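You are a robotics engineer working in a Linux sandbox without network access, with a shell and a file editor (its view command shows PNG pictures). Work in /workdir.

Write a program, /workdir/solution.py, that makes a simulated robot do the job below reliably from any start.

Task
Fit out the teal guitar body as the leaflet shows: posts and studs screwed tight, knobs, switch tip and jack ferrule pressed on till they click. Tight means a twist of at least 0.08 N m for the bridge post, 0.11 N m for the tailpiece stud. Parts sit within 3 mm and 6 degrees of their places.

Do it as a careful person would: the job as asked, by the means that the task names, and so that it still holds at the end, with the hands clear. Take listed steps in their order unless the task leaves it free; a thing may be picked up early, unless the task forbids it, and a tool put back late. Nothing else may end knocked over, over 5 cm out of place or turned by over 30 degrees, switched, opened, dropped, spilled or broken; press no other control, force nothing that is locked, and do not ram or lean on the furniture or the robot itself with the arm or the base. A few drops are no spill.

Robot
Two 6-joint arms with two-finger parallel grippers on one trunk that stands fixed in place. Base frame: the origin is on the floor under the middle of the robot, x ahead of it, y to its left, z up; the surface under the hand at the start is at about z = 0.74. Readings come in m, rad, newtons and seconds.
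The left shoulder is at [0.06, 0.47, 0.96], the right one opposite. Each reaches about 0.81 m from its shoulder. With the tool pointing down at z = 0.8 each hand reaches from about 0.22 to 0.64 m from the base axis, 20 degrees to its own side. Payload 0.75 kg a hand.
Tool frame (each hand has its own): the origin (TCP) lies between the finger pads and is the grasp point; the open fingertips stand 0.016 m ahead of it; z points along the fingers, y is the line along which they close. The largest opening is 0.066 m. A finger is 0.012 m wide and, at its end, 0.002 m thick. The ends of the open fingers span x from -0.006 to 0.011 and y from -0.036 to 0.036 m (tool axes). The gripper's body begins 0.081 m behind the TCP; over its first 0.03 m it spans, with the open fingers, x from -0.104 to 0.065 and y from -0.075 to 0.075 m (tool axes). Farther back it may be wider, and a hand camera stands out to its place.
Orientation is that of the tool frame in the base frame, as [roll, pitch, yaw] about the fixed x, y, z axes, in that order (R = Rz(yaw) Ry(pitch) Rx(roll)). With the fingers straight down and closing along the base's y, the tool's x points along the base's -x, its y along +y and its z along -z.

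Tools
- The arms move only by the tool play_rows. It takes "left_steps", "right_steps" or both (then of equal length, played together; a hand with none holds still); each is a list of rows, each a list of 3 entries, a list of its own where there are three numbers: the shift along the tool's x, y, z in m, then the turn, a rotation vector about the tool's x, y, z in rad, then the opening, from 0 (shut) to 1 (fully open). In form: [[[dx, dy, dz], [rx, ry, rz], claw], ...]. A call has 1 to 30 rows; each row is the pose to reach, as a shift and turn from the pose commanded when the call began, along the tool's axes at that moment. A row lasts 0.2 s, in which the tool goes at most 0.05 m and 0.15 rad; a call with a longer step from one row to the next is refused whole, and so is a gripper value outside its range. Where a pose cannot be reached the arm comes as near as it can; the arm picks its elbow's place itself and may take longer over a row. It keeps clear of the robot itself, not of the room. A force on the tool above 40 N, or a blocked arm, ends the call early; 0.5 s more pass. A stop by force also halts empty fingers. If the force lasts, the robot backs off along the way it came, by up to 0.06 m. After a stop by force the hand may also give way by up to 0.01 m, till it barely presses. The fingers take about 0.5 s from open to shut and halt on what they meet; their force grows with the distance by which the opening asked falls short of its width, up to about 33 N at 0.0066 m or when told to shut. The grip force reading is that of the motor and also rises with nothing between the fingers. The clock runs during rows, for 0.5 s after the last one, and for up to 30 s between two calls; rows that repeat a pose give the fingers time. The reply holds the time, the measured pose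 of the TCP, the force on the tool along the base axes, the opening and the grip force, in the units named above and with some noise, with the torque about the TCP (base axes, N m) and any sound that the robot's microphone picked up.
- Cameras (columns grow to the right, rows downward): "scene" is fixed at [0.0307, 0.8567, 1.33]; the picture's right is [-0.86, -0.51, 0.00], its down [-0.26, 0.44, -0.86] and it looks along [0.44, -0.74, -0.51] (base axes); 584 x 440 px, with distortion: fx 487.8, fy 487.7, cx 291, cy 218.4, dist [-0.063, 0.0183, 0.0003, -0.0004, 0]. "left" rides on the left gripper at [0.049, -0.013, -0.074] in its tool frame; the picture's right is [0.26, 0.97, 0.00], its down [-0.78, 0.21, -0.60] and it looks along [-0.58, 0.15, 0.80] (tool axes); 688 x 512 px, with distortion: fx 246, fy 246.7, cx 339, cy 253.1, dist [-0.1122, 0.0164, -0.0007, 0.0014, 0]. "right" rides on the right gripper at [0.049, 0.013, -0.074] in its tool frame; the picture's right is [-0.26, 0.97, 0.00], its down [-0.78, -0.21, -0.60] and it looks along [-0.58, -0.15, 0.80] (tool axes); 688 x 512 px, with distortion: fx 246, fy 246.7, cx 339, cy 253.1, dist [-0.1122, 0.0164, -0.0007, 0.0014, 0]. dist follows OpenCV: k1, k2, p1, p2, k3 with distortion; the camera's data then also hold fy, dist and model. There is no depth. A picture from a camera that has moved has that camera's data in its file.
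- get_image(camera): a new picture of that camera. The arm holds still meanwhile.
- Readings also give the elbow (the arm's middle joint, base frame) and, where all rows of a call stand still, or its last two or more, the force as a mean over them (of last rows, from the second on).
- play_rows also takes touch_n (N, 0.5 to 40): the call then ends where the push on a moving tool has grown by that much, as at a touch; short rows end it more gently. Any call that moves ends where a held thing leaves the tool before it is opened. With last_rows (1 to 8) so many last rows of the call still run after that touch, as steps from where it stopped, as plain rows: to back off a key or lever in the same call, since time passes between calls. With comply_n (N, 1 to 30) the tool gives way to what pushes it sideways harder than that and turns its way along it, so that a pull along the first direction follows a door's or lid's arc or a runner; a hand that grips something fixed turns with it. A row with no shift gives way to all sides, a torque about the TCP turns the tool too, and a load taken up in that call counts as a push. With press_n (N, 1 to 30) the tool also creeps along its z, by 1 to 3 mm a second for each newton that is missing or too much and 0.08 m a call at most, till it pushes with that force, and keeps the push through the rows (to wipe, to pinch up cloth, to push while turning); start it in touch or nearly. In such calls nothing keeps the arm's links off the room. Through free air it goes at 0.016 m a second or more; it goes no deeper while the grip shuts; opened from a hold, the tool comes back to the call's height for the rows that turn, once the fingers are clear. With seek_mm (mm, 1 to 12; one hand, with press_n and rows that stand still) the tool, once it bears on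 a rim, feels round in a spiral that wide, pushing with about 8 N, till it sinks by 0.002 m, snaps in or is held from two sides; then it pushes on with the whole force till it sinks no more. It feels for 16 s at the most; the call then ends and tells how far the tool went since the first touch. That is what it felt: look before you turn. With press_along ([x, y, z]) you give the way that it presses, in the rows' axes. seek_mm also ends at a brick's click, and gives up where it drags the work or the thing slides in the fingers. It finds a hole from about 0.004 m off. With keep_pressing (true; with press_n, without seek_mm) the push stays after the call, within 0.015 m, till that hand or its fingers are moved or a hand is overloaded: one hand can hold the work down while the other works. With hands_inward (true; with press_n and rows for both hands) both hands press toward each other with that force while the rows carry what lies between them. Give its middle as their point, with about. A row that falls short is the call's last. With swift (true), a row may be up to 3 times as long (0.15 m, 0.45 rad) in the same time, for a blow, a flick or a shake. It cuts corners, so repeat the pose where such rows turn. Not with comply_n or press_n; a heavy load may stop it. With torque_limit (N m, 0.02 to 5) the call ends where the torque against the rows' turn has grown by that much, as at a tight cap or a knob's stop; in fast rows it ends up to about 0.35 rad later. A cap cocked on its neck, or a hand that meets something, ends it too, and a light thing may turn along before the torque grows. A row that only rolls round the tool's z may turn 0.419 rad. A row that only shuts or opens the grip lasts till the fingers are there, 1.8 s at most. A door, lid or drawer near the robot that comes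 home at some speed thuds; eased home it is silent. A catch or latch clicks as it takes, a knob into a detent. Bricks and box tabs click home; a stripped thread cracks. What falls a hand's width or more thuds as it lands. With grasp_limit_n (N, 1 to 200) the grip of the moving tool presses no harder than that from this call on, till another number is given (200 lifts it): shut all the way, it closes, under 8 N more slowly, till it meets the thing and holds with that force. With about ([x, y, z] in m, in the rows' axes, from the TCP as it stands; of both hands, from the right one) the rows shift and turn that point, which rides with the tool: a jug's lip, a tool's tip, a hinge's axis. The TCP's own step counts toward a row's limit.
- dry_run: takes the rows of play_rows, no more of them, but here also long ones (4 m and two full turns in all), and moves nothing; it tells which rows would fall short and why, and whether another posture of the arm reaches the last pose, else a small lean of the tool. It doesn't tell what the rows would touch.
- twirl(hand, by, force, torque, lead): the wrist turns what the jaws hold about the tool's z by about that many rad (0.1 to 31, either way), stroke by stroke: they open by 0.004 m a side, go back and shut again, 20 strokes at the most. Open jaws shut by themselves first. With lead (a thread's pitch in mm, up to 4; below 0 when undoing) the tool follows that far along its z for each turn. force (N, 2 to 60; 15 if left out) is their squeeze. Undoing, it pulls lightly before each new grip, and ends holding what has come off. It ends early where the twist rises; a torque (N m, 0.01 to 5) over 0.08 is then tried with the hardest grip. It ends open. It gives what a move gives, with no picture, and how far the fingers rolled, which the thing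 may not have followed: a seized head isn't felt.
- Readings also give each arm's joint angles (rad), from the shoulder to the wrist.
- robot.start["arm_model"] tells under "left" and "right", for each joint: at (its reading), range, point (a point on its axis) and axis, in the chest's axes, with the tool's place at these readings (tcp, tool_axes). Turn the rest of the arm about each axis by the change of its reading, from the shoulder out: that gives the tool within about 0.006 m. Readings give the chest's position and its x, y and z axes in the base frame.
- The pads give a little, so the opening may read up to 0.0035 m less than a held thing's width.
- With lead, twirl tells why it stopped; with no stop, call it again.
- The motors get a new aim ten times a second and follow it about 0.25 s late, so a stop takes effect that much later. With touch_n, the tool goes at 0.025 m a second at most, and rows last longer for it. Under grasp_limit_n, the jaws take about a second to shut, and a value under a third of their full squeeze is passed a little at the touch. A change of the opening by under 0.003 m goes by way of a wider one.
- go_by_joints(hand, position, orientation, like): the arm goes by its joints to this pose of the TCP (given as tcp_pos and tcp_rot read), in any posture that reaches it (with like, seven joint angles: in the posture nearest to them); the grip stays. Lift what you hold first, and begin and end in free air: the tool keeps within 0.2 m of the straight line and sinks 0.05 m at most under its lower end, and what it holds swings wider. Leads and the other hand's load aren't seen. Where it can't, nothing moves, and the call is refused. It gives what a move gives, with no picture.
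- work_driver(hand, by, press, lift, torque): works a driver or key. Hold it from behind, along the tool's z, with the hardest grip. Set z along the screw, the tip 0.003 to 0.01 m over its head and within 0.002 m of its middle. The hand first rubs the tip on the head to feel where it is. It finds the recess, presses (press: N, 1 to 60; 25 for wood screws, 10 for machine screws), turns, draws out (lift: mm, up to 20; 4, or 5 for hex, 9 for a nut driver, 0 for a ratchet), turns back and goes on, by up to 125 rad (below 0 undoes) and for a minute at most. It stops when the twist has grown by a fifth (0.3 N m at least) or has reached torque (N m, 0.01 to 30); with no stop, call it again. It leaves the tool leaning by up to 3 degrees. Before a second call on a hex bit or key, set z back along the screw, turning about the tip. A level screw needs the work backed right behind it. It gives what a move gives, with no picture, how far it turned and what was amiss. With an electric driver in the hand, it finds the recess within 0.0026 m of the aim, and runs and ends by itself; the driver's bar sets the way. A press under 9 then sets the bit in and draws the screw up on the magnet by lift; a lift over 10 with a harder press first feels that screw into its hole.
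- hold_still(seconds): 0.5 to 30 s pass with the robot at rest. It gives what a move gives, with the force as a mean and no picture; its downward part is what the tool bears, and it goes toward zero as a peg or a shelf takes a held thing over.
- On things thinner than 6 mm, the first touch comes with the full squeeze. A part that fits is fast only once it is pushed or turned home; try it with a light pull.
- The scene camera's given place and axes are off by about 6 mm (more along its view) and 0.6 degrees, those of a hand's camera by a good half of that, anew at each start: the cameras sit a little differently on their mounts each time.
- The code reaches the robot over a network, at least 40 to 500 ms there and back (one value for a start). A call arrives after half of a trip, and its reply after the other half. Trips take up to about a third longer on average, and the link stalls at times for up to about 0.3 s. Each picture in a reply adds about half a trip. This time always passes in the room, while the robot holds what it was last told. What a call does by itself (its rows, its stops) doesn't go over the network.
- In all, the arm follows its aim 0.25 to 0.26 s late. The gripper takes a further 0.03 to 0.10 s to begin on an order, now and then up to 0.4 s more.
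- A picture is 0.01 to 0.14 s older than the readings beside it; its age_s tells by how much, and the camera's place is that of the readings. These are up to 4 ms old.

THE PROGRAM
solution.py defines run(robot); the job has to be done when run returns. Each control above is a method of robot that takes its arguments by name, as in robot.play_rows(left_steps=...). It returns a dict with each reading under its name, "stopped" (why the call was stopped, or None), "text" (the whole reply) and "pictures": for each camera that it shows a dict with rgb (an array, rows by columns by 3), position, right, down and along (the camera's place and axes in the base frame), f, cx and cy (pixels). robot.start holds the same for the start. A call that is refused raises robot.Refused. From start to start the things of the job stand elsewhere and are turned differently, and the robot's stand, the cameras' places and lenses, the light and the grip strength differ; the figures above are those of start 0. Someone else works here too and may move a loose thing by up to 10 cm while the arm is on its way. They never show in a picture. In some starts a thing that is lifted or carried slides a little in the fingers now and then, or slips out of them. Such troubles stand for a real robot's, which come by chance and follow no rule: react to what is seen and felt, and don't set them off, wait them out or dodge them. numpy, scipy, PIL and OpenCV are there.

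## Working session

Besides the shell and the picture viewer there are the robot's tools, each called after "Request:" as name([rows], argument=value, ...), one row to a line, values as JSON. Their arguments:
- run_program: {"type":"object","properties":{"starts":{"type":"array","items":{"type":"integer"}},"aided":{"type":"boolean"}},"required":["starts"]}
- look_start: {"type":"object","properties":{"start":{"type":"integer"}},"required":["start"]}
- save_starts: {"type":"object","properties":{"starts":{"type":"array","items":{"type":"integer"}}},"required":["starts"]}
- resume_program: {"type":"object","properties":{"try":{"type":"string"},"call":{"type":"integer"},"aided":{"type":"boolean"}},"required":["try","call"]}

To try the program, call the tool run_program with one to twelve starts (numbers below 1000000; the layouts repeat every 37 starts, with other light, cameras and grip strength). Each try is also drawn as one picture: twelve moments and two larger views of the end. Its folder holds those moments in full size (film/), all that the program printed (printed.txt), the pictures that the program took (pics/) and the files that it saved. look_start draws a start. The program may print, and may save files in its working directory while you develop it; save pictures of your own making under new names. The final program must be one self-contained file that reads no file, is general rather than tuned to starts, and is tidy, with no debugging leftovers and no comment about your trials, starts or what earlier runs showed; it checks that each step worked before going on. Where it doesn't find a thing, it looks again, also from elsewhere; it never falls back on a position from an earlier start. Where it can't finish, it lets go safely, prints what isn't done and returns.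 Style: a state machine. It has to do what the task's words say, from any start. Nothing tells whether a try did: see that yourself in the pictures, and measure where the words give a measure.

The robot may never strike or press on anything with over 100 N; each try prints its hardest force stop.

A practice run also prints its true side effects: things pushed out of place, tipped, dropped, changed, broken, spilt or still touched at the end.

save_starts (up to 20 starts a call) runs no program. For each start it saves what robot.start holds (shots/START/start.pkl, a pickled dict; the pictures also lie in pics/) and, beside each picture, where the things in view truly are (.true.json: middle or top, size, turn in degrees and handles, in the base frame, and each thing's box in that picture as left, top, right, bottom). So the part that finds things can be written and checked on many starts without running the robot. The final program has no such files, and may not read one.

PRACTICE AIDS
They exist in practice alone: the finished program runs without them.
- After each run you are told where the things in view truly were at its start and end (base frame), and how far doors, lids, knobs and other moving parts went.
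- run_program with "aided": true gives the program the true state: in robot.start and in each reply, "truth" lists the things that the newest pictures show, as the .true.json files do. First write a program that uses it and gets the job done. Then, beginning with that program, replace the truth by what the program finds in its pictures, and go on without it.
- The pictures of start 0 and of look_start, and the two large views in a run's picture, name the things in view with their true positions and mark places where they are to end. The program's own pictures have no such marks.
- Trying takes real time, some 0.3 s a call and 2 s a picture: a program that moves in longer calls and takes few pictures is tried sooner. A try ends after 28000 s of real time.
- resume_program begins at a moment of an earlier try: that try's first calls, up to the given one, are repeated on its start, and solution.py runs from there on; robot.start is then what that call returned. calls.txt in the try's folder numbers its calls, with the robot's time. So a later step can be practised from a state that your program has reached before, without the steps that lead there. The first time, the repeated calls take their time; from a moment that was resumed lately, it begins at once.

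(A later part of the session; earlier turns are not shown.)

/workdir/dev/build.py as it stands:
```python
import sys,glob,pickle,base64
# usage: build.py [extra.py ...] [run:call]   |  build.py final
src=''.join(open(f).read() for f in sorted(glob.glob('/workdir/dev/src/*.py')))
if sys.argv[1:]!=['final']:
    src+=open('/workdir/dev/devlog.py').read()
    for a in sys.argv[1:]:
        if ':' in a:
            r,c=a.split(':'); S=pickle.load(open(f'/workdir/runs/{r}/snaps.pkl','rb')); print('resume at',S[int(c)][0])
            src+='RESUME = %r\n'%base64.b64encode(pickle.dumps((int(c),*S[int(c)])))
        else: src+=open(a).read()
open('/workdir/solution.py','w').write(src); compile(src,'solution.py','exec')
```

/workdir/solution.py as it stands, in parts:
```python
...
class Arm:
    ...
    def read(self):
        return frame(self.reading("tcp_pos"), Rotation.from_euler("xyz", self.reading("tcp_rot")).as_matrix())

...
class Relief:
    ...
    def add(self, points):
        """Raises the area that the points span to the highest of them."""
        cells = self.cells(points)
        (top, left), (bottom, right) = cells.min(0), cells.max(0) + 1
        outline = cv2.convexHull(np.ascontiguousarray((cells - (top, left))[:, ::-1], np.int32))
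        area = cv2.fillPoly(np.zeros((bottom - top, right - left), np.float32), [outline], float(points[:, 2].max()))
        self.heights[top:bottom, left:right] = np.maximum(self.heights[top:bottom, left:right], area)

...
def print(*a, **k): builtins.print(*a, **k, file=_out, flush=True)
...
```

```bash
cd /workdir/dev && cat src/e_arm.py; cat devlog.py
```

```text
# ---------------------------------------------------------------- the arms

DOWN = np.diag([-1.0, 1, -1])
PAD_END = np.array([FINGER_OFFSET, 0, FINGERTIP])


class Arm:
    """Moves one hand through true poses and takes its pictures."""

    STIFFNESS = np.array([600, 290, 280, 250, 110, 35.0])
    LONGEST = 0.6

    def __init__(self, robot, readings, calibration, name):
        self.robot, self.readings, self.calibration, self.name = robot, readings, calibration, name
        self.side = 1 if name == "left" else -1
        shoulder = np.add(readings["chest position"], readings["arm_model"][name]["point"][1])
        self.linkage = Linkage(shoulder.round(3))
        self.command, self.opening, self.clicked = self.read(), FULL_GAP, False
        self.mount = inverse(self.read()) @ camera_of(readings["pictures"][name])

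    def reading(self, what):
        return np.array(self.readings[f"{self.name}_{what}"], float)

    def read(self):
        return frame(self.reading("tcp_pos"), Rotation.from_euler("xyz", self.reading("tcp_rot")).as_matrix())

    @property
    def pose(self):
        return self.calibration.true_pose(self, self.read())

    @property
    def gap(self):
        return float(self.reading("finger_gap"))

    def joints(self, pose=None):
        """The joint angles as they read now, or as they would read at a true pose."""
        if pose is None:
            return self.linkage.joints(self.read())
        wrist = self.linkage.wrist(pose)
        pose = shifted(pose, wrist * (1, 1, 0) * min(0, self.LONGEST / norm(wrist) - 1))
        return self.linkage.joints(self.calibration.read_pose(self, pose))

    def strain(self, poses):
        """How awkward poses are for the arm; infinite where they are out of its range."""
        q, stretch = self.linkage.joints(poses), self.linkage.stretch(poses)
        shares = np.maximum(0, [(stretch - 0.57) / 0.026, (0.24 - stretch) / 0.08, (abs(q[..., 3]) - 1.2) / 1.2,
                                (0.6 - q[..., 4]) / 0.3, (q[..., 4] - 1.85) / 0.22, (abs(q[..., 5]) - 2.3) / 0.58])
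        costs = (shares ** 2 + 8 * shares ** 12).sum(0) + 0.1 * abs(q[..., 5])
        stooping = np.maximum(0, q[..., 1] - 1.17) / 0.012
        return np.where(shares.max(0) < 1, costs + stooping ** 2, np.inf)

    def over(self, point, yaw=None, lean=0.0):
        """The pose that points down at a point, leaning away from the shoulder."""
        x, y, _ = point - self.linkage.shoulder
        outward, yaw = np.arctan2(y, x), -0.26 * self.side if yaw is None else yaw
        return frame(point, rot_z(outward) @ rot_y(-lean) @ rot_z(yaw - outward) @ DOWN)

    def call(self, control, **arguments):
        reply = getattr(self.robot, control)(**arguments)
        self.readings.update(reply)
        heard = str(reply.get("heard"))
        self.clicked = (self.clicked or "snap" in heard) and heard.rfind("pop") <= heard.rfind("snap")
        return reply

    def picture(self):
        return Shot(self.robot.get_image(camera=self.name)["pictures"][self.name])

    def look(self):
        shot, pose = self.picture(), self.pose
        shot.camera = pose @ self.mount
        return without_hand(shot, pose, self.gap)

    def find_mount(self):
        """Finds the camera's place on the hand from the outline of the open fingers."""
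        shot = self.picture()
        shot.camera = self.mount
        fit = fit_shape([shot], finger_shape(self.gap), np.eye(4), looseness(5, 0.22),
                        (30, 20, 12, 7, 4, 2, 1.5), self.mount[:3, 3])
        if fit.support > 0.85:
            self.mount = inverse(fit.pose) @ self.mount
        return fit.support > 0.85

    def lags(self, q):
        """By how much an aim must lead each joint: against its weight, and against its friction."""
        tool, points, _ = self.linkage.chain(q)
        reach, forearm = norm((points[3] + tool[:3, 3] - 2 * points[0])[:2]) / 2, norm((points[3] - points[2])[:2])
        return (np.array([0, -0.04 * reach, -0.03 * forearm, 0, 0, 0]),
                np.array([0.0015, 0.003 + 0.021 * reach, 0.005, 0.002, 0.002, 0.002]))

    def aim(self, pose, push=0.0, sinking=1):
        """The command with which the hand sinks (or rises) to a pose and bears down there with a force."""
        q = self.joints(pose)
        weight, friction = self.lags(q)
        give = push * self.linkage.jacobian(q)[2] / self.STIFFNESS
        return self.linkage.tool(q + weight + sinking * friction * np.eye(6)[1] - give)

    def play(self, commands, **options):
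        """Leads the command through the given ones; tells whether it got to the end."""
        for first in range(0, len(commands), 30):
            steps = [inverse(self.command) @ command for command in commands[first:first + 30]]
            rows = [[step[:3, 3].tolist(), rot_vector(step[:3, :3]).tolist(), self.opening / FULL_GAP] for step in steps]
            reply = self.call("play_rows", **{f"{self.name}_steps": rows}, **options)
            if reply["stopped"] or "out of reach" in reply["text"]:
                self.jump(self.aim(self.pose, sinking=0))
                return False
            self.command = commands[first + len(steps) - 1]
        return True

    def slide(self, *commands, step=30 * MM, **options):
        """Leads the command along straight lines."""
        rows = []
        for start, end in zip((self.command, *commands), commands):
            twist = twist_between(start, end)
            count = int(max(norm(twist[:3]) / step, norm(twist[3:]) / 0.145)) + 1
            rows += [twisted(start, twist * k / count) for k in range(1, count)] + [end]
        return self.play(rows, **options)

    def miss(self, pose, point=PAD_END):
        """The twist that is left from the tool to a pose, taken at a point of the tool."""
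        return twist_between(self.pose @ frame(point), pose @ frame(point))

    def rise(self, by, step=12 * MM, way=UP):
        """Takes up the shoulder's slack and goes up."""
        return self.slide(*(self.aim(shifted(self.pose, way * height), sinking=-1) for height in (0, by)), step=step)

    def jump(self, command):
        """Sets the command outright. Rows only ever add to it, and after a stop it is not known exactly."""
        q, s = self.linkage.joints(command), -self.side
        try:
            done = not self.call("go_by_joints", hand=self.name, position=command[:3, 3].tolist(),
                                 orientation=Rotation.from_matrix(command[:3, :3]).as_euler("xyz").tolist(),
                                 like=[s * q[0], q[1], 0.0, q[2], s * q[3], q[4], s * q[5]])["stopped"]
        except self.robot.Refused:
            done = False
        self.command = command if done else self.aim(self.pose, sinking=0)
        return done

    def swing(self, pose):
        """Goes by the joints, through free air."""
        goal = self.joints(pose)
        weight, friction = self.lags(goal)
        command = self.linkage.tool(goal + weight + friction * np.sign(goal - self.joints()))
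        return self.jump(command) or self.slide(command) and self.jump(command)

    def grip(self, opening, **options):
        self.opening = float(np.clip(opening, 0, FULL_GAP))
        return self.play([self.command], **options)

    def roll(self, angle, axis, opening, pace, **options):
        """Sets the fingers and turns them about a line through the wrist; tells why it stopped early, if it did."""
        def turned(by):
            return twisted(np.eye(4), np.r_[0, 0, 0, by * axis], -self.linkage.HAND * UP)
        before, self.opening = self.joints()[5], opening
        turns = np.linspace(0, angle, min(30, int(abs(angle) / pace) + 2))
        rows = [[turned(by)[:3, 3].round(7).tolist(), (by * axis).tolist(), opening / FULL_GAP] for by in turns]
        stop = self.call("play_rows", **{f"{self.name}_steps": rows}, **options)["stopped"] or ""
        self.command = self.command @ turned(self.joints()[5] - before if stop else angle)
        if stop:
            self.jump(self.command if "torque" in stop else self.aim(self.pose, sinking=0))
        return stop

    def travel(self, goal, relief, points, margin):
        """Goes up, across and down to a pose, so that the tool's points clear the relief by a margin."""
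        start, shares = self.pose, np.linspace(0, 1, 81)
        first, last = self.linkage.joints(start), self.linkage.joints(goal)
        path = np.array([self.linkage.tool(first + share * (last - first)) for share in shares])
        path[:, :3, 3] = start[:3, 3] + shares[:, None] * (goal - start)[:3, 3]
        turn = max(norm(twist_between(a, b)[3:]) for a, b in zip(path, path[1:]))
        stride = int(np.clip(min(0.135 / (turn + 1e-6), 80 * 36 * MM / (norm((goal - start)[:3, 3]) + 1e-6)), 1, 80))
        path[:, 2, 3] += np.maximum(0, relief.overlap(points, path) + margin)
        path[-1, 2, 3] = max(path[-1, 2, 3], goal[2, 3] + 12 * MM)
        path[:, 2, 3] = maximum_filter1d(path[:, 2, 3], 4 * stride + 1)
        rising = [self.aim(pose, sinking=-1) for pose in (start, path[0], path[0]) if path[0, 2, 3] > start[2, 3] + 5 * MM]
        across = [self.aim(pose, sinking=0) for pose in path[::-stride][::-1]]
        sinking = [self.aim(shifted(goal, UP * height)) for height in np.array([60, 35, 18, 7, 0]) * MM
                   if height <= path[-1, 2, 3] - goal[2, 3] + 1e-6]
        return self.slide(*rising, *across, self.aim(path[-1], sinking=-0.5), *sinking, step=45 * MM)


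def camera_of(picture):
    left, _, right = np.linalg.svd(np.array([picture["right"], picture["down"], picture["along"]], float).T)
    return frame(picture["position"], left @ right)


# ---------------------------------------------------------------- room for the hands

class Relief:
    """The height of everything on the table, as a raster, and widened by several margins."""

    LOW, CELL, SIZE = np.array([0.0, -0.9]), 1.5 * MM, (700, 1200)
    MARGINS = {1: 30.0, 2: 1.5, 4: 0.4, 7: 0.15}    # cells, and the cost of coming that near

    def __init__(self):
        self.heights = np.full(self.SIZE, TABLE, np.float32)
        self.fill(rectangle((0.335, 1.32)), 0.835)      # the robot's own stand

    def cells(self, points):
        return np.clip(((points[..., :2] - self.LOW) / self.CELL).round().astype(np.int32), 0, np.subtract(self.SIZE, 1))

    def fill(self, outline, height):
        cv2.fillPoly(self.heights, [np.ascontiguousarray(self.cells(outline)[:, ::-1], np.int32)], float(height))

    def add(self, points):
        """Raises the area that the points span to the highest of them."""
        cells = self.cells(points)
        (top, left), (bottom, right) = cells.min(0), cells.max(0) + 1
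        outline = cv2.convexHull(np.ascontiguousarray((cells - (top, left))[:, ::-1], np.int32))
        area = cv2.fillPoly(np.zeros((bottom - top, right - left), np.float32), [outline], float(points[:, 2].max()))
        self.heights[top:bottom, left:right] = np.maximum(self.heights[top:bottom, left:right], area)

    def buries(self, points):
        """The share of the points that lie under the surface."""
        cells = self.cells(points)
        return (self.heights[cells[..., 0], cells[..., 1]] > points[..., 2]).mean(-1)

    @cached_property
    def layers(self):
        discs = [cv2.getStructuringElement(cv2.MORPH_ELLIPSE, (2 * n + 1, 2 * n + 1)) for n in self.MARGINS]
        return np.dstack([cv2.dilate(self.heights, disc) for disc in discs])

    def depths(self, points, poses):
        """For each pose and margin, how deep the deepest of the points lies."""
        placed = points @ np.swapaxes(poses[:, :3, :3], 1, 2) + poses[:, None, :3, 3]
        cells = self.cells(placed)
        return (self.layers[cells[..., 0], cells[..., 1]] - placed[..., 2:].astype(np.float32)).max(1)

    def overlap(self, points, poses):
        return self.depths(points, poses)[:, -1]

    def cost(self, points, poses):
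        """The fingertips may just reach the floor; anything deeper counts."""
        depths = np.maximum(self.depths(points, poses) / MM - 2, 0)
        return np.minimum(depths, 1) @ list(self.MARGINS.values()) + 3 * depths[:, 0]


def way_out(tool):
    """The steepest way up that keeps a part midway between the fingers, for a unit of height."""
    closing = tool[:3, 1]
    return (UP - closing * closing[2]) / max(0.3, 1 - closing[2] ** 2)


def hand_points(opening):
    """Points on the lower side of a hand, in the tool's frame."""
    corners = np.array([[(4.9, 0, 16), (-4.9, 0, 16), (-4.9, 2, 16), (4.9, 2, 16)],
                        [(21, 4.5, -38), (-24.5, 5.3, -38), (-18, 26, -38), (21, 26, -38)]], float)
    corners = np.concatenate([corners, (corners + np.roll(corners, 1, 1)) / 2], 1)
    finger = np.concatenate([corners[0] + share * (corners[1] - corners[0]) for share in np.linspace(0, 1, 7) ** 1.5])
    finger = finger * MM + (FINGER_OFFSET, opening / 2, 0)
    housing = [(x, y, -72) for x in (-108, -70, -35, 0, 35) for y in (-78, -40, 0, 40, 78) if x > -50 or abs(y) < 50]
    housing += [(68, y, -64) for y in (-35, 0, 35)]
    return np.r_[finger, finger * (1, -1, 1), np.array(housing) * MM]




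# ---- development hooks
import pickle, time, traceback, builtins, io, base64, zlib
np.set_printoptions(linewidth=200, suppress=True, precision=1)
_out = open('out.txt', 'w')
def print(*a, **k): builtins.print(*a, **k, file=_out, flush=True)
U = np.array([1e3] * 3 + [57.3] * 3)
KINDS = {k.name: k for gs in Bench.SIDES.values() for ks in gs for k in ks}
RESUME = None
class Log:
    def __init__(s, robot): s.r = robot; s.L = []; s.Refused = robot.Refused; s.start = robot.start; s.last = robot.start; s.tag = ''; s.npic = 0; s.n0 = 0; s.snaps = {}
    @property
    def n(s): return s.n0 + len(s.L)
    def __getattr__(s, n):
        def f(**k):
            t = time.time(); r = getattr(s.r, n)(**k)
            rr = dict(r, pictures={a: {c: d for c, d in b.items() if c != 'rgb'} for a, b in r.get('pictures', {}).items()})
            s.L.append(dict(name=n, n=s.n + 1, args=k, reply=rr, wall=time.time() - t, tag=s.tag, before={a: b for a, b in s.last.items() if a not in ('pictures', 'text', 'arm_model', 'truth')}, notes=[]))
            if 'left_tcp_pos' in r: s.last = r
            else: s.npic += 1
            extra = [l for l in r['text'].split('\n') if not l.startswith(('left_', 'right_', 'chest', 'time', 'left joints allow', 'right joints allow', 'stops so far')) and l.strip() and n != 'get_image' and 'truth' not in l]
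            if extra: print('   !#%d %s:' % (s.n, n), ' / '.join(extra)[:500].replace('; the commanded pose is now the measured one', ';M'))
            return r
        return f
    def note(s, **k):
        if s.L: s.L[-1]['notes'].append(k)
    def save(s): pickle.dump(s.L, open('log.pkl', 'wb')); pickle.dump(s.snaps, open('snaps.pkl', 'wb'))
class Pk(pickle.Pickler):
    def persistent_id(s, o):
        if isinstance(o, Kind): return ('k', o.name)
        if isinstance(o, Step): return ('s', ALL.index(o))
        if isinstance(o, Log): return ('r', 0)
        if isinstance(o, Route): return ('n', 0)
        if isinstance(o, type) and globals().get(o.__name__) is o and o.__module__ == Job.__module__: return ('c', o.__name__)
class Up(pickle.Unpickler):
    def persistent_load(s, p): return {'k': lambda v: KINDS[v], 's': lambda v: ALL[v], 'r': lambda v: LOG, 'n': lambda v: None, 'c': lambda v: globals()[v]}[p[0]](p[1])
ALL = list(LEAFLET)
def snap(job):
    job.bench.readings.pop('pictures', None); job.bench.readings.pop('truth', None); b = io.BytesIO(); Pk(b).dump(job); return zlib.compress(b.getvalue())
def wrap(cls, name, after):
    f = getattr(cls, name)
    def g(self, *a, **k):
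        r = f(self, *a, **k); after(self, r, *a, **k); return r
    setattr(cls, name, g)
def wrap_state(st):
    f = getattr(Job, st.name.lower())
    def g(self):
        global JOB
        JOB = self
        LOG.snaps.setdefault(LOG.n, (st.name, snap(self))); LOG.tag = st.name
        if st.name != 'NEXT_STEP': print(' %s #%d t%.0f' % (st.name, LOG.n, LOG.last['time']))
        r = f(self)
        if st.name == 'NEXT_STEP' and r.name in ('PLAN', 'REACH_SCREW'): print('STEP', ALL.index(self.step), self.step.kind.name, '#%d t%.0f' % (LOG.n, LOG.last['time'])); LOG.save()
        if st.name == 'SURVEY': print('  body', self.bench.calibration.state[:4] * U[:4])
        return r
    setattr(Job, st.name.lower(), g)
def lean(T): return np.degrees(np.arccos(np.clip(-T[2, 2], -1, 1)))
def hooks():
    global search_shape
    for st in State:
        if st.name != 'END': wrap_state(st)
    wrap(Bench, 'look', lambda s, r, arm, **k: LOG.note(camera=r.camera, T=arm.pose, gap=arm.gap, body=s.body, parts=[(p.kind.name, p.pose, bool(p.step)) for p in s.parts]))
    _learn = Calibration.learn
    def learn(s, arm, read, seen, info):
        d = (s.body() @ inverse(seen) - s.true_pose(arm, read))[:3, 3] / MM; _learn(s, arm, read, seen, info); print('   cal#%d' % LOG.n, d)
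    Calibration.learn = learn
    _ss = search_shape
    def search_shape(shots, shape, pose, *a, **k):
        f = _ss(shots, shape, pose, *a, **k); nm = [n for n, kk in KINDS.items() if kk.shape.corners is shape.corners]
        print('   fit#%d %.2f' % (LOG.n, f.support), twist_between(pose, f.pose) * U); LOG.note(kind=nm[0] if nm else None, pose=f.pose, guess=pose, support=f.support); return f
    wrap(Bench, 'gather', lambda s, r, shots, patch, kinds: [print('   missing', kind.name) for kind in kinds if s.missing(kind)])
    def weighed(s, r, shots, kind, guesses, ev):
        D = []
        for f in r:
            if all(norm(apply(f.pose, kind.middle) - apply(g.pose, kind.middle)) > .01 or f.pose[:3, 2] @ g.pose[:3, 2] < .9 for g in D): D.append(f)
        print('   weigh#%d' % LOG.n, ' '.join('e%.0f/%.2f(%d,%d,%d)t%d' % (f.evidence, f.support, *(apply(f.pose, kind.middle) / MM), np.degrees(tilt_of(f.pose))) for f in D[:3]), truth(JOB, r and apply(r[0].pose, kind.middle)[:2].tolist()))
        if r: LOG.note(kind=kind.name, pose=r[0].pose, support=r[0].support)
    wrap(Bench, 'weigh', weighed)
    wrap(Route, 'first_grasp', lambda s, r, fu: print('   plan', r[0].name, 'cost %.1f gcost %.1f lean %.0f seats %d' % (r[2], r[1].cost, lean(r[1].tool), r[1].seats), apply(r[1].tool, PAD_END) / MM, 'places', len(s.stages), 'width %.0f' % (r[1].width / MM)))
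    def dest(s, r, arm, hold, seats):
        P = r[0].pose @ r[1]; print('   dest', int(r[0] is s.seat), P[:3, 3] / MM, 'tilt %.0f lean %.0f cost %.1f stretch %.3f' % (np.degrees(tilt_of(P)), lean(P @ inverse(hold)), s.ease(arm, r[0], r[1][None], inverse(hold), arm.gap + SPARE)[0], arm.linkage.stretch(P @ inverse(hold))))
    wrap(Route, 'destination', dest)
    def show(tag): return lambda s, r, *a, **k: print('    %s%s' % (tag, np.array(a, float)), (s.error() * U)[[0, 1, 2, 5]], 'F', s.arm.reading('contact_force').round().astype(int))
    wrap(Load, 'sink', show('sink')); wrap(Load, 'stir', show('stir'))
    wrap(Load, 'settle', lambda s, r, *a: print('    settled#%d' % LOG.n, r))
    _insp = Load.inspect
    def inspect(s):
        h = s.hold; r = _insp(s); print('   inspect', r, twist_between(h, s.hold) * U); return r
    Load.inspect = inspect
    wrap(Arm, 'roll', lambda s, r, a, *aa, **k: print('    roll#%d %.2f' % (LOG.n, a), not r, (JOB.load.error() * U)[:3], 'tip', -s.miss(JOB.load.goal(JOB.load.level), FINGERTIP * UP)[:3] / MM, 'lvl %.1f gap %.1f lag %.1f T %.2f' % (JOB.load.level, s.gap / MM, rot_vector((inverse(s.read()) @ s.command)[:3, :3])[2] * 1e3, s.reading('wrist_torque')[2]), 'Fz %d' % s.reading('contact_force')[2], truth(JOB)))
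    wrap(Arm, 'grip', lambda s, r, o, **k: o < MM and print('    gap %.1f' % (s.gap / MM), s.reading('grip_force')))
    wrap(Arm, 'travel', lambda s, r, goal, *a: print('    travel#%d' % LOG.n, s.miss(goal)[:3] / MM, 'gap %.1f' % (s.gap / MM)))
def run(robot):
    global LOG
    LOG = Log(robot); t = time.time(); hooks(); job = None
    try:
        if RESUME:
            LOG.n0, st, blob = pickle.loads(base64.b64decode(RESUME)); job = Up(io.BytesIO(zlib.decompress(blob))).load()
            job.bench.readings.update({k: v for k, v in robot.start.items() if k != 'pictures'}); resumed(job)
            if st not in ('NEXT_STEP', 'PLAN', 'SEARCH', 'SCRUTINISE', 'WITHDRAW'): job.route = Route(job.bench, job.part, job.step)
            job.run(State[st])
        else: job = Job(LOG); job.run()
    except Exception: print(traceback.format_exc()[-1500:]); builtins.print(traceback.format_exc()[-400:])
    finally:
        LOG.save(); m = 'calls %d pics %d sim %.0f wall %.0f cpu %.0f mem %d left %s' % (LOG.n, LOG.npic, LOG.last['time'], time.time() - t, time.process_time(), __import__('resource').getrusage(0).ru_maxrss // 1024, [ALL.index(s) for s in job.steps_left()] if job else '?'); print(m); builtins.print(m)
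def resumed(job): pass
TN = {'amber knob': 'volume knob', 'black knob': 'tone knob', 'bridge': 'guitar bridge', 'silver pickup': 'neck pickup', 'black pickup': 'bridge pickup', 'pickguard': 'white pickguard'}
def truth(job, c=None):
    c = c or (job.bench.body @ job.step.seat())[:2, 3]; n = job.step.kind.name
    T = [t for l in LOG.L[:-4:-1] for t in l['reply'].get('truth') or [] if t['name'] == TN.get(n, n) and norm(np.array(t['centre'][:2]) - c) < .025]
    return 'yaw %d tilt %d foot %d' % (T[0]['yaw'], T[0]['tilt'], T[0]['foot_top_z'][0] * 1e3 + .5) if T else ''
```

```bash
cd /workdir/dev && cat src/f_bench.py src/g_plan.py; df -h /workdir | tail -1; ls /workdir/runs | tail -30
```

```text
# ---------------------------------------------------------------- what is known of the bench

@dataclass(eq=False)
class Part:
    kind: Kind
    pose: np.ndarray
    step: Step = None       # set once the part is in its seat
    fast: bool = False      # whether it is home there
    sure: bool = False      # whether its loose pose was made out from several sides

    @property
    def middle(self):
        return apply(self.pose, self.kind.middle)

    @property
    def top(self):
        return np.concatenate(self.solids())[:, 2].max()

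    def solids(self):
        return list(self.kind.shape.solids(self.pose))


def tidied(kind, pose):
    """An almost upright pose made level; a lying round part turned so that its y is level."""
    if tilt_of(pose) < 0.1:
        return frame(apply(pose, kind.middle) - kind.middle, rot_z(yaw_of(pose)))
    if kind.period:
        return pose
    return frame(pose[:3, 3], rot_z(np.arctan2(pose[1, 2], pose[0, 2])) @ rot_y(tilt_of(pose)))


class Bench:
    """The body, the parts and the fixtures, as the cameras have found them."""

    # The kinds that are laid out on each side. Those of a group look alike.
    SIDES = {"left": ([GUARD], [WASHER], [VOLUME_KNOB, TONE_KNOB, FERRULE], [TIP]),
             "right": ([RACK], [RING], [BRIDGE, TAILPIECE], [BLACK_PICKUP, SILVER_PICKUP], [POST, STUD])}
    WRONG_COLOUR = 0.15

    def __init__(self, robot):
        self.readings = dict(robot.start)
        self.calibration = Calibration(frame((0.47, 0.08, FACE), rot_z(-np.pi / 2)))
        self.arms = [Arm(robot, self.readings, self.calibration, name) for name in self.SIDES]
        self.parts, self.decoys = [], []
        self.fixtures = []      # convex clouds of points

    @property
    def body(self):
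        return self.calibration.body()

    def missing(self, kind):
        return max(1, sum(step.kind is kind for step in LEAFLET)) - sum(part.kind is kind for part in self.parts)

    def floors(self, points):
        """The height of the table or of the body's face under some points."""
        return np.where(depth_in_body(apply(inverse(self.body), points)) > 0, FACE, TABLE)

    def reach(self, point):
        """The nearer arm, and a pose that points at a point as steeply as that arm can."""
        arm = min(self.arms, key=lambda each: norm(point - each.linkage.shoulder))
        beyond = norm((point - arm.linkage.shoulder)[:2]) - 0.584
        return arm, arm.over(point, lean=max(0, beyond) / (arm.linkage.HAND + FINGERTIP))

    def solids(self, but=None):
        return [solid for part in self.parts if part is not but for solid in part.solids()]

    def relief(self, but=None):
        relief = Relief()
        relief.fill(apply(self.body, BODY.rim * MM), FACE)
        for pocket in POCKETS:
            relief.fill(apply(self.body, np.c_[pocket, np.zeros(4)] * MM), FACE - POCKET_DEPTH * MM)
        for solid in [*BODY.solids(self.body), *self.fixtures, *self.solids(but)]:
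            relief.add(solid)
        return relief

    def add_leaflet(self, shots):
        stand = find_leaflet(shots, self.body)
        self.fixtures.append(apply(stand, np.array(list(product((0, 150), (-214, 214), [3]))) * MM))
        for up in range(0, 300, 15):
            strip = [on_leaflet(*corner) - (5 * MM, 0, 0) for corner in product((-217, 217), (up, up + 15))]
            self.fixtures.append(apply(stand, np.array(strip)))

    def learn(self, arm, fit):
        """Improves the calibration by a fit of the body. All that was placed by means of the old one moves along."""
        old, new = copy(self.calibration), self.calibration
        new.learn(arm, arm.read(), inverse(arm.pose) @ fit.pose, fit.information)

        def drift(point):
            if self.floors(point[None])[0] == FACE:
                return new.body() @ inverse(old.body())
            seer = self.arms[int(point[1] < 0)]
            tool = seer.over(np.array([min(point[0], 0.56), point[1], 0.9]))
            change = new.true_pose(seer, tool) @ inverse(old.true_pose(seer, tool))
            return twisted(np.eye(4), np.r_[(apply(change, point) - point)[:2], 0, 0, 0, yaw_of(change)], point)

        for part in self.parts + self.decoys:
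            part.pose = drift(part.middle) @ part.pose
        self.fixtures = [apply(drift(solid.mean(0)), solid) for solid in self.fixtures]

    def find_body(self, arm):
        """Finds the body with an arm whose errors are not known yet."""
        fit = search_body(arm.look(), self.body, arm.pose[:3, 3])
        if fit.support > 0.7:
            self.learn(arm, fit)
        return fit.support > 0.7

    def look(self, arm, reaches=(4, 2.5, 1.5, 1.5)):
        """Takes a shot, and improves the calibration by what it shows of the body, which may have been nudged."""
        shot, pivot = arm.look(), arm.pose[:3, 3]
        clear = shot.without([solid for solid in self.solids() if solid[:, 2].max() > FACE])
        prior = np.linalg.inv(25 * self.calibration.doubt(arm, arm.read()))
        fit = fit_shape([clear], BODY, self.body, prior, reaches, pivot)
        if fit.support < 0.65 and fit.length > 200:
            moved = search_shape([clear], BODY, self.body, looseness((5, 5, 0.3), (0.1, 0.1, 1.5)), 0.75, 20)
            if moved.support < 0.5:
                moved = search_body(clear, self.body, pivot)
            if moved.support > max(0.7, fit.support + 0.2) and moved.length > 200:
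                self.calibration.loosen_body(5 * MM + apart(moved.pose, self.body))
                fit = fit_shape([clear], BODY, moved.pose, prior, reaches, pivot)
        if fit.support > 0.65 and fit.length > 200:
            self.learn(arm, fit)
            shot.camera = arm.pose @ arm.mount
        return shot

    def doubt(self, shots, kind, pose, relief):
        """What speaks against a part at a pose: a wrong colour, and something else in its room."""
        buried, misfit = relief.buries(apply(pose, kind.filling) + 2 * MM * UP), colour_misfit(shots, kind, pose)
        return 2 * misfit + 50 * max(0, misfit - self.WRONG_COLOUR) + 2 * buried + 8 * buried ** 2

    def unexplained(self, shots, fixtures):
        """The shots without what is known already."""
        known = [*apply(self.body, np.array(BODY.walls)), *BODY.solids(self.body), *self.solids(), *fixtures]
        return [shot.without(known, 1) for shot in shots]

    def gather(self, shots, patch, kinds):
        """Adds the parts of some kinds that clearly stand where such parts are laid out."""
        relief, sightings = self.relief(), []
        rough, fine = looseness((3, 3, 1), (0.3, 0.3, 3)), looseness((1, 1, 0.3), (0.1, 0.1, 0.5))
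        for kind in kinds:
            rest = self.unexplained(shots, self.fixtures if kind.shelf == TABLE else [])
            for guess in spot_upright(rest, patch, kind, kind.shelf) + spot_upright(shots, patch, kind, kind.shelf):
                pose = fit_shape(shots, kind.shape, guess, rough, (3, 2, 1.5)).pose
                fits = [fit_shape([shot], kind.shape, pose, fine, (3, 2, 1.5)) for shot in shots]
                support = sum(fit.support * fit.length for fit in fits) / max(80, sum(fit.length for fit in fits))
                merit = support / kind.support - self.doubt(shots, kind, pose, relief)
                if merit > 0.68:
                    sightings.append((merit, Part(kind, tidied(kind, pose))))
        for _, part in sorted(sightings, key=lambda sighting: -sighting[0]):
            if self.missing(part.kind) and all(apart(part.pose, other.pose) > 15 * MM for other in self.parts):
                self.parts.append(part)

    def weigh(self, shots, kind, guesses, evidence):
        """The credible fits of a part that may lie anyhow, best first."""
        relief, shape, fits = self.relief(), kind.shape.evened(), []
        for guess in guesses:
            fit = fit_shape(shots, shape, guess, looseness((4, 4, 6), 10), (8, 5, 3, 2, 1.5), apply(guess, kind.middle))
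            middle = apply(fit.pose, kind.middle)[None]
            perched = relief.buries(middle + UP * (self.floors(middle) + MM - middle[0, 2]))
            doubt = self.doubt(shots, kind, fit.pose, relief) + 0.2 * tilt_of(fit.pose) + 1.2 * perched
            known = any(decoy.kind is kind and norm(decoy.middle - middle) < 4 * MM
                        and decoy.pose[:3, 2] @ fit.pose[:3, 2] > 0.9 for decoy in self.decoys)
            if fit.support > 0.39 + 0.07 * doubt and fit.evidence > evidence + 2 * doubt and not known:
                fits.append((fit.evidence / (2 + doubt), fit))
        return [fit for _, fit in sorted(fits, key=lambda pair: -pair[0])]

    def suspects(self, shots, patch, kind):
        """Fits of a part that may lie anywhere, even on other things."""
        guesses, relief = [], self.relief()
        for some in (self.unexplained(shots, self.fixtures), shots):
            guesses += spot_fallen(some, kind, relief)[:70]
            guesses += [pose for floor in {TABLE, FACE, kind.shelf} for pose in spot_upright(some, patch, kind, floor)]
        return self.weigh(shots, kind, guesses, 2.8)

    def confirm(self, shot, part):
        """Corrects a loose part's pose by a close shot; tells whether it is there."""
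        kind, lying = part.kind, tilt_of(part.pose) > 0.1
        prior = looseness((3, 3, 1), 1.5 if lying else (0.3, 0.3, 2))
        shape = kind.shape.evened() if lying else kind.shape
        fit = search_shape([shot], shape, part.pose, prior, 0.85 * kind.support, 20, part.middle)
        there = (fit.support > 0.5 * kind.support if part.sure else
                 fit.support > 0.75 * kind.support and colour_misfit([shot], kind, fit.pose) < self.WRONG_COLOUR)
        if there:
            part.pose = tidied(kind, fit.pose)
        return there

    def examine(self, shots, part):
        """The fit of a part where it should sit, unless there is a clearly better one round about."""
        kind, others = part.kind, [solid for solid in self.solids(but=part) if solid[:, 2].max() > part.top + 3 * MM]
        shape = kind.shape.above((FACE - part.pose[2, 3]) / MM - 0.5)
        shots = [shot.without(others, 1) for shot in shots]
        seated = search_shape(shots, shape, part.pose, looseness((0.6, 0.6, 1), 0.7), kind.support, 4, part.middle)
        best = search_shape(shots, shape, part.pose, looseness((2.5, 2.5, 4), 6), kind.support, 25, part.middle)
        return best if best.support > seated.support + 0.1 else seated


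# ---------------------------------------------------------------- the way of a part to its seat

SPARE = 11 * MM     # by how much the fingers open beyond a part's width


@dataclass
class Grasp:
    tool: np.ndarray    # the tool's pose in the part's frame
    width: float
    cost: float
    seats: bool
    aside: float = 0.0  # how far the part lies off the middle of the open fingers


def grasp_on(kind, grip, pitch, roll=0.0, skew=0.0):
    """The tool leans about the line on which it closes by the pitch, and across it by the roll."""
    axes = rot_z(grip.heading + skew) @ rot_x(roll) @ rot_y(pitch) @ DOWN
    along_pad = FINGER_OFFSET - (kind.height < 4 * MM) * np.clip(20 * axes[2, 0], -3, 3) * MM
    tool = frame((np.array(grip.point) + 3 * UP) * MM, axes) @ frame((-along_pad, 0, 3 * MM - FINGERTIP))
    half = (grip.width * MM + SPARE) / 2
    lowest = apply(tool, PAD_END + list(product((-4.9 * MM, 4.9 * MM), (-half, half), [0])))[:, 2].min()
    floor = min(grip.point[2], 3) if roll else grip.point[2]
    tool = shifted(tool, UP * (floor * MM - lowest))
    bite = kind.height - apply(tool, PAD_END)[2] - abs(np.sin(roll)) * grip.width * MM / 2
    cost = grip.cost + 1.5 * bool(roll or skew) + 12 * (roll ** 2 + skew ** 2) + (np.inf if roll and bite < 3 * MM else 0)
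    seats = grip.seats and not (roll or skew) and (abs(pitch) < 0.65 or bool(kind.waists))
    return Grasp(tool, grip.width * MM, cost, seats)


def grasps_on(kind):
    slants = np.radians([0, -11, 11, -22, 22] if kind.period == np.pi else [0])
    choices = product(kind.grips, np.radians(np.arange(-48, 49, 4)), slants, slants)
    return [grasp for grasp in (grasp_on(kind, *choice) for choice in choices) if grasp.cost < np.inf]


def rescue_grasps(kind):
    """Grasps from all sides, for a part that has fallen over or is hemmed in."""
    middle = kind.middle[2] / MM
    # How many mm deep and aside the fingertips come down, their turn about the part's axis, and what that costs.
    ways = ((4, 0, 0, 1), (1.5, 0, 0, 4), (2.5, -4, 0, 5), (2.5, 4, 0, 5),
            (-1, 0, 0, 14), (-1, 0, -0.09, 15), (-1, 0, 0.09, 15))
    for grip, pitch, (depth, aside, turn, cost) in product(kind.grips, np.radians(np.arange(0, 360, 8)), ways):
        pinches = [(*waist, 0) for waist in kind.waists or [(middle, grip.width)]] + [(middle, 2 * middle, np.pi / 2)]
        for rank, (height, width, side) in enumerate(pinches):
            axes = rot_z(grip.heading + turn) @ rot_x(side) @ rot_y(pitch) @ DOWN
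            tool = frame(np.array([*grip.point[:2], height]) * MM, axes) @ frame(depth * MM * UP - PAD_END)
            if (depth > 0 or not rank) and not kind.shape.holds(apply(tool, hand_points(width * MM)), -1.6).any():
                tool = tool @ frame((0, -aside * MM, 0))
                yield Grasp(tool, width * MM, cost + grip.cost + 3 * rank, False, aside * MM)


def release(kind, grasp):
    """The pose on a floor in which a part is let go: as upright as the hand allows, unless it would topple back."""
    tool, width = grasp.tool, grasp.width
    if lean_of(tool) < np.pi / 4:
        return np.eye(4)
    axis, corners = np.cross(UP, tool[:3, 2] + 1e-6), kind.shape.corners
    turns = Rotation.from_rotvec(np.outer(lean_of(tool) + np.radians(np.arange(-45, 46, 3)), axis / norm(axis))).as_matrix()
    energies = -((corners - kind.filling.mean(0)) @ turns[:, 2].T).min(0)
    axes = turns[np.argmax(np.diff(energies, append=1) > 0)]
    lowest = (np.r_[corners, apply(tool, hand_points(width + SPARE))] @ axes[2]).min()
    return frame(-axes @ kind.middle * (1, 1, 0) - lowest * UP, axes)


HEADINGS = np.radians(np.arange(0, 360, 15))


@dataclass
class Place:
    """A pose of a part, the cost of setting it down there, and for each heading the further cost if it topples."""
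    pose: np.ndarray
    cost: float = 0.0
    toppling: tuple = (0,) * len(HEADINGS)


class Route:
    """The places where a part can be set down and taken anew, each with the cost of going on from there."""

    REGRASP, HOPELESS = 4.0, 25.0
    # Where to set a part down, on which floor, how many spots to try, and the costs of standing or laying it there.
    STAGES = [((0.37, 0), FACE, 3, 0, 30), ((0.37, 0), TABLE, 2, 3, 30),
              ((0.46, 0.36), TABLE, 2, 1, 5), ((0.46, -0.33), TABLE, 2, 1, 5)]

    def __init__(self, bench, part, step):
        self.bench, self.kind, self.relief = bench, part.kind, bench.relief(but=part)
        self.start, self.seat = Place(part.pose), Place(bench.body @ step.seat())
        self.stages, self.grasps = list(self.find_stages(part)), grasps_on(part.kind)
        seating = [grasp for grasp in self.grasps if grasp.seats]
        at_seat = self.costs(self.seat, seating)
        at_stages = np.array([self.costs(stage, seating) for stage in self.stages])
        retaking = at_stages + [grasp.cost for grasp in seating] + self.REGRASP
        self.onward = np.full(len(self.stages), np.inf)
        for _ in range(3):
            remainder = np.minimum(at_seat, (at_stages + self.onward[:, None, None]).min(0))
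            self.onward = (retaking + remainder).min((1, 2)) + [stage.cost for stage in self.stages]
        if tilt_of(part.pose) > 0.1 or self.costs(self.start, self.grasps).min() > self.HOPELESS:
            self.grasps += rescue_grasps(part.kind)

    def find_stages(self, part):
        """Free level places: in the middle, where both hands reach, and roomy ones at the sides."""
        body, kind = self.bench.body, self.kind
        spots = np.array(list(product(body[0, 3] + np.arange(-0.17, 0.1, 0.008), np.arange(-0.46, 0.46, 0.008), [0])))
        spots[:, 2] = self.bench.floors(spots)
        rough = self.bench.relief(but=part)
        for hollow in BODY.hollows:
            rough.add(apply(body, hollow) + 2 * MM * UP)
        yaws = np.arange(0, kind.period or 0.1, np.pi / 6)
        for yaw, (anchor, floor, count, standing, laying) in product(yaws, self.STAGES):
            poses = np.array([frame(spot, rot_z(yaw)) for spot in spots[spots[:, 2] == floor]])
            poses = poses[rough.depths(kind.cloud * (1, 1, 0), poses)[:, 2] < 0.7 * MM]
            crowding = sum(rough.overlap(around(kind.radius + room, 24), poses) > MM for room in (0, 0.012, 0.024))
            distances = norm((poses[:, :2, 3] - anchor) * (0.6, 1), axis=1)
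            near = poses[np.argsort(distances + 0.1 * abs(anchor[1]) * crowding)]
            for _ in range(count if kind.period else 2 * count):
                yield from (Place(pose, standing, laying + self.righting(pose)) for pose in near[:1])
                near = near[norm(near[:, :2, 3] - near[:1, :2, 3], axis=1) > 30 * MM]

    def righting(self, pose):
        """For each heading, the cost of getting at the top end of a part that has toppled about that way."""
        tool = frame(8 * MM * UP, rot_y(np.pi / 4) @ rot_x(np.pi)) @ frame(-PAD_END)
        tools = np.array([frame(pose[:3, 3], rot_z(heading)) for heading in HEADINGS]) @ tool
        costs = np.min([arm.strain(tools) for arm in self.bench.arms], 0) + self.relief.cost(hand_points(0.03), tools)
        return gaussian_filter1d(np.minimum(costs, self.HOPELESS), 1.5, mode="wrap")

    def ease(self, arm, place, poses, tools, opening):
        """The cost of holding the part at each of an array of poses in the frame of a place."""
        poses = place.pose @ poses
        tools, headings = poses @ tools, np.arctan2(poses[..., 1, 2], poses[..., 0, 2])
        costs = arm.strain(tools) + 6 * lean_of(tools) ** 2 + 40 * tools[..., 2, 1] ** 2 * (not self.kind.period)
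        costs += np.interp(headings, HEADINGS, place.toppling, period=2 * np.pi) * (poses[..., 2, 2] < np.cos(0.15))
        fine = (costs < np.inf) & (lean_of(tools) < 0.95)
        if fine.any():
            costs[fine] += self.relief.cost(hand_points(opening), tools[fine])
        return np.where(fine, costs, np.inf)

    def costs(self, place, grasps, releases=None):
        """For each arm and grasp, the cost of holding the part at a place, or in its pose of release there."""
        poses = self.kind.turns[:, None] @ np.array(releases or [np.eye(4)] * len(grasps))
        tools, widths = np.array([grasp.tool for grasp in grasps]), np.array([grasp.width for grasp in grasps])
        costs = np.zeros((2, len(grasps)))
        for (n, arm), width in product(enumerate(self.bench.arms), set(widths)):
            these = widths == width
            costs[n, these] = self.ease(arm, place, poses[:, these], tools[these], width + SPARE).min(0)
        return costs

    def ways_on(self, grasps):
        """For the seat and each stage, for each arm and each grasp, the cost of the whole way by that place."""
        releases = [release(self.kind, grasp) for grasp in grasps]
        tilts = np.array([tilt_of(pose) for pose in releases])
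        return np.array([self.costs(self.seat, grasps) + [0 if grasp.seats else np.inf for grasp in grasps]]
                        + [self.costs(stage, grasps, releases) + onward + 12 * tilts
                           for stage, onward in zip(self.stages, self.onward)])

    def easiest(self, arm, place, grasp, pose=np.eye(4)):
        """The easiest to hold among the part's equal poses in the frame of a place."""
        poses = self.kind.turns @ pose
        return poses[self.ease(arm, place, poses, grasp.tool, grasp.width + SPARE).argmin()]

    def first_grasp(self, fumbles):
        """The arm and the grasp to begin with, unlike the tool poses that have failed, and the cost of the way."""
        taking = self.costs(self.start, self.grasps) + [grasp.cost for grasp in self.grasps]
        tools = self.start.pose @ self.kind.turns[:, None] @ np.array([grasp.tool for grasp in self.grasps])
        for fumble in fumbles:
            taking += 8 * np.maximum(0, 1 - norm((tools - fumble) * (2, 2, 2, 70), axis=(2, 3))).max(0)
        order = np.argsort(taking.min(0))
        handy = [n for rank, n in enumerate(order) if rank < 120 or self.grasps[n].seats]
        costs = taking[:, handy] + self.ways_on([self.grasps[n] for n in handy]).min(0)
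        side, best = np.unravel_index(costs.argmin(), costs.shape)
        arm, grasp = self.bench.arms[side], self.grasps[handy[best]]
        return arm, replace(grasp, tool=self.easiest(arm, self.start, grasp) @ grasp.tool), costs.min()

    def destination(self, arm, hold, seats):
        """The best place to which to bring the part as it is held, and its pose in the frame of that place."""
        grasp = Grasp(inverse(hold), arm.gap, 0, seats)
        best = self.ways_on([grasp])[:, self.bench.arms.index(arm), 0]
        if seats and best[0] <= best.min() + 1:
            return self.seat, self.easiest(arm, self.seat, grasp)
        stage = self.stages[best[1:].argmin()]
        return stage, self.easiest(arm, stage, grasp, release(self.kind, grasp))


/dev/vda        252G  5.4G   76G   7% /
019_start9
020_start0
020_start2
020_start6
020_start8
021_start0
021_start10
021_start11
021_start5
021_start7
021_start9
022_start10
022_start12
022_start13
022_start14
022_start15
022_start2
022_start6
022_start8
023_start14
023_start16
023_start17
023_start18
023_start19
023_start20
023_start21
023_start22
023_start23
023_start52
024_start17
```

```bash
cd /workdir/dev && awk 'length>120 {print FILENAME":"FNR": "length}' src/*.py | head -60; python3 build.py final && python3 - <<'E'
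import ast,re
src=open('/workdir/solution.py').read()
t=ast.parse(src)
names=set()
for n in ast.walk(t):
    if isinstance(n,(ast.FunctionDef,ast.ClassDef)): names.add(n.name)
    if isinstance(n,ast.alias): names.add((n.asname or n.name))
    if isinstance(n,ast.Name) and isinstance(n.ctx,ast.Store): names.add(n.id)
    if isinstance(n,ast.Attribute) and isinstance(n.ctx,ast.Store): names.add(n.attr)
    if isinstance(n,ast.arg): names.add(n.arg)
for n in sorted(names):
    if len(re.findall(r'\b'+n+r'\b',src))<2: print('unused',n)
E
python3 -m pyflakes /workdir/solution.py 2>&1 | head
```

```text
src/d_parts.py:197: 125
src/d_parts.py:301: 121
src/d_parts.py:315: 125
src/e_arm.py:101: 121
src/e_arm.py:173: 123
src/e_arm.py:198: 121
src/g_plan.py:25: 122
src/g_plan.py:58: 124
src/h_job.py:107: 126
src/h_job.py:366: 127
src/h_job.py:508: 123
unused approach
unused carry
unused insert
unused next_step
unused on_level
unused plan
unused press
unused push_home
unused reach_screw
unused run_down
unused scrutinise
unused search
unused set_down
unused survey
unused take
unused tighten
unused verify
unused withdraw
python3.13: No module named pyflakes
```

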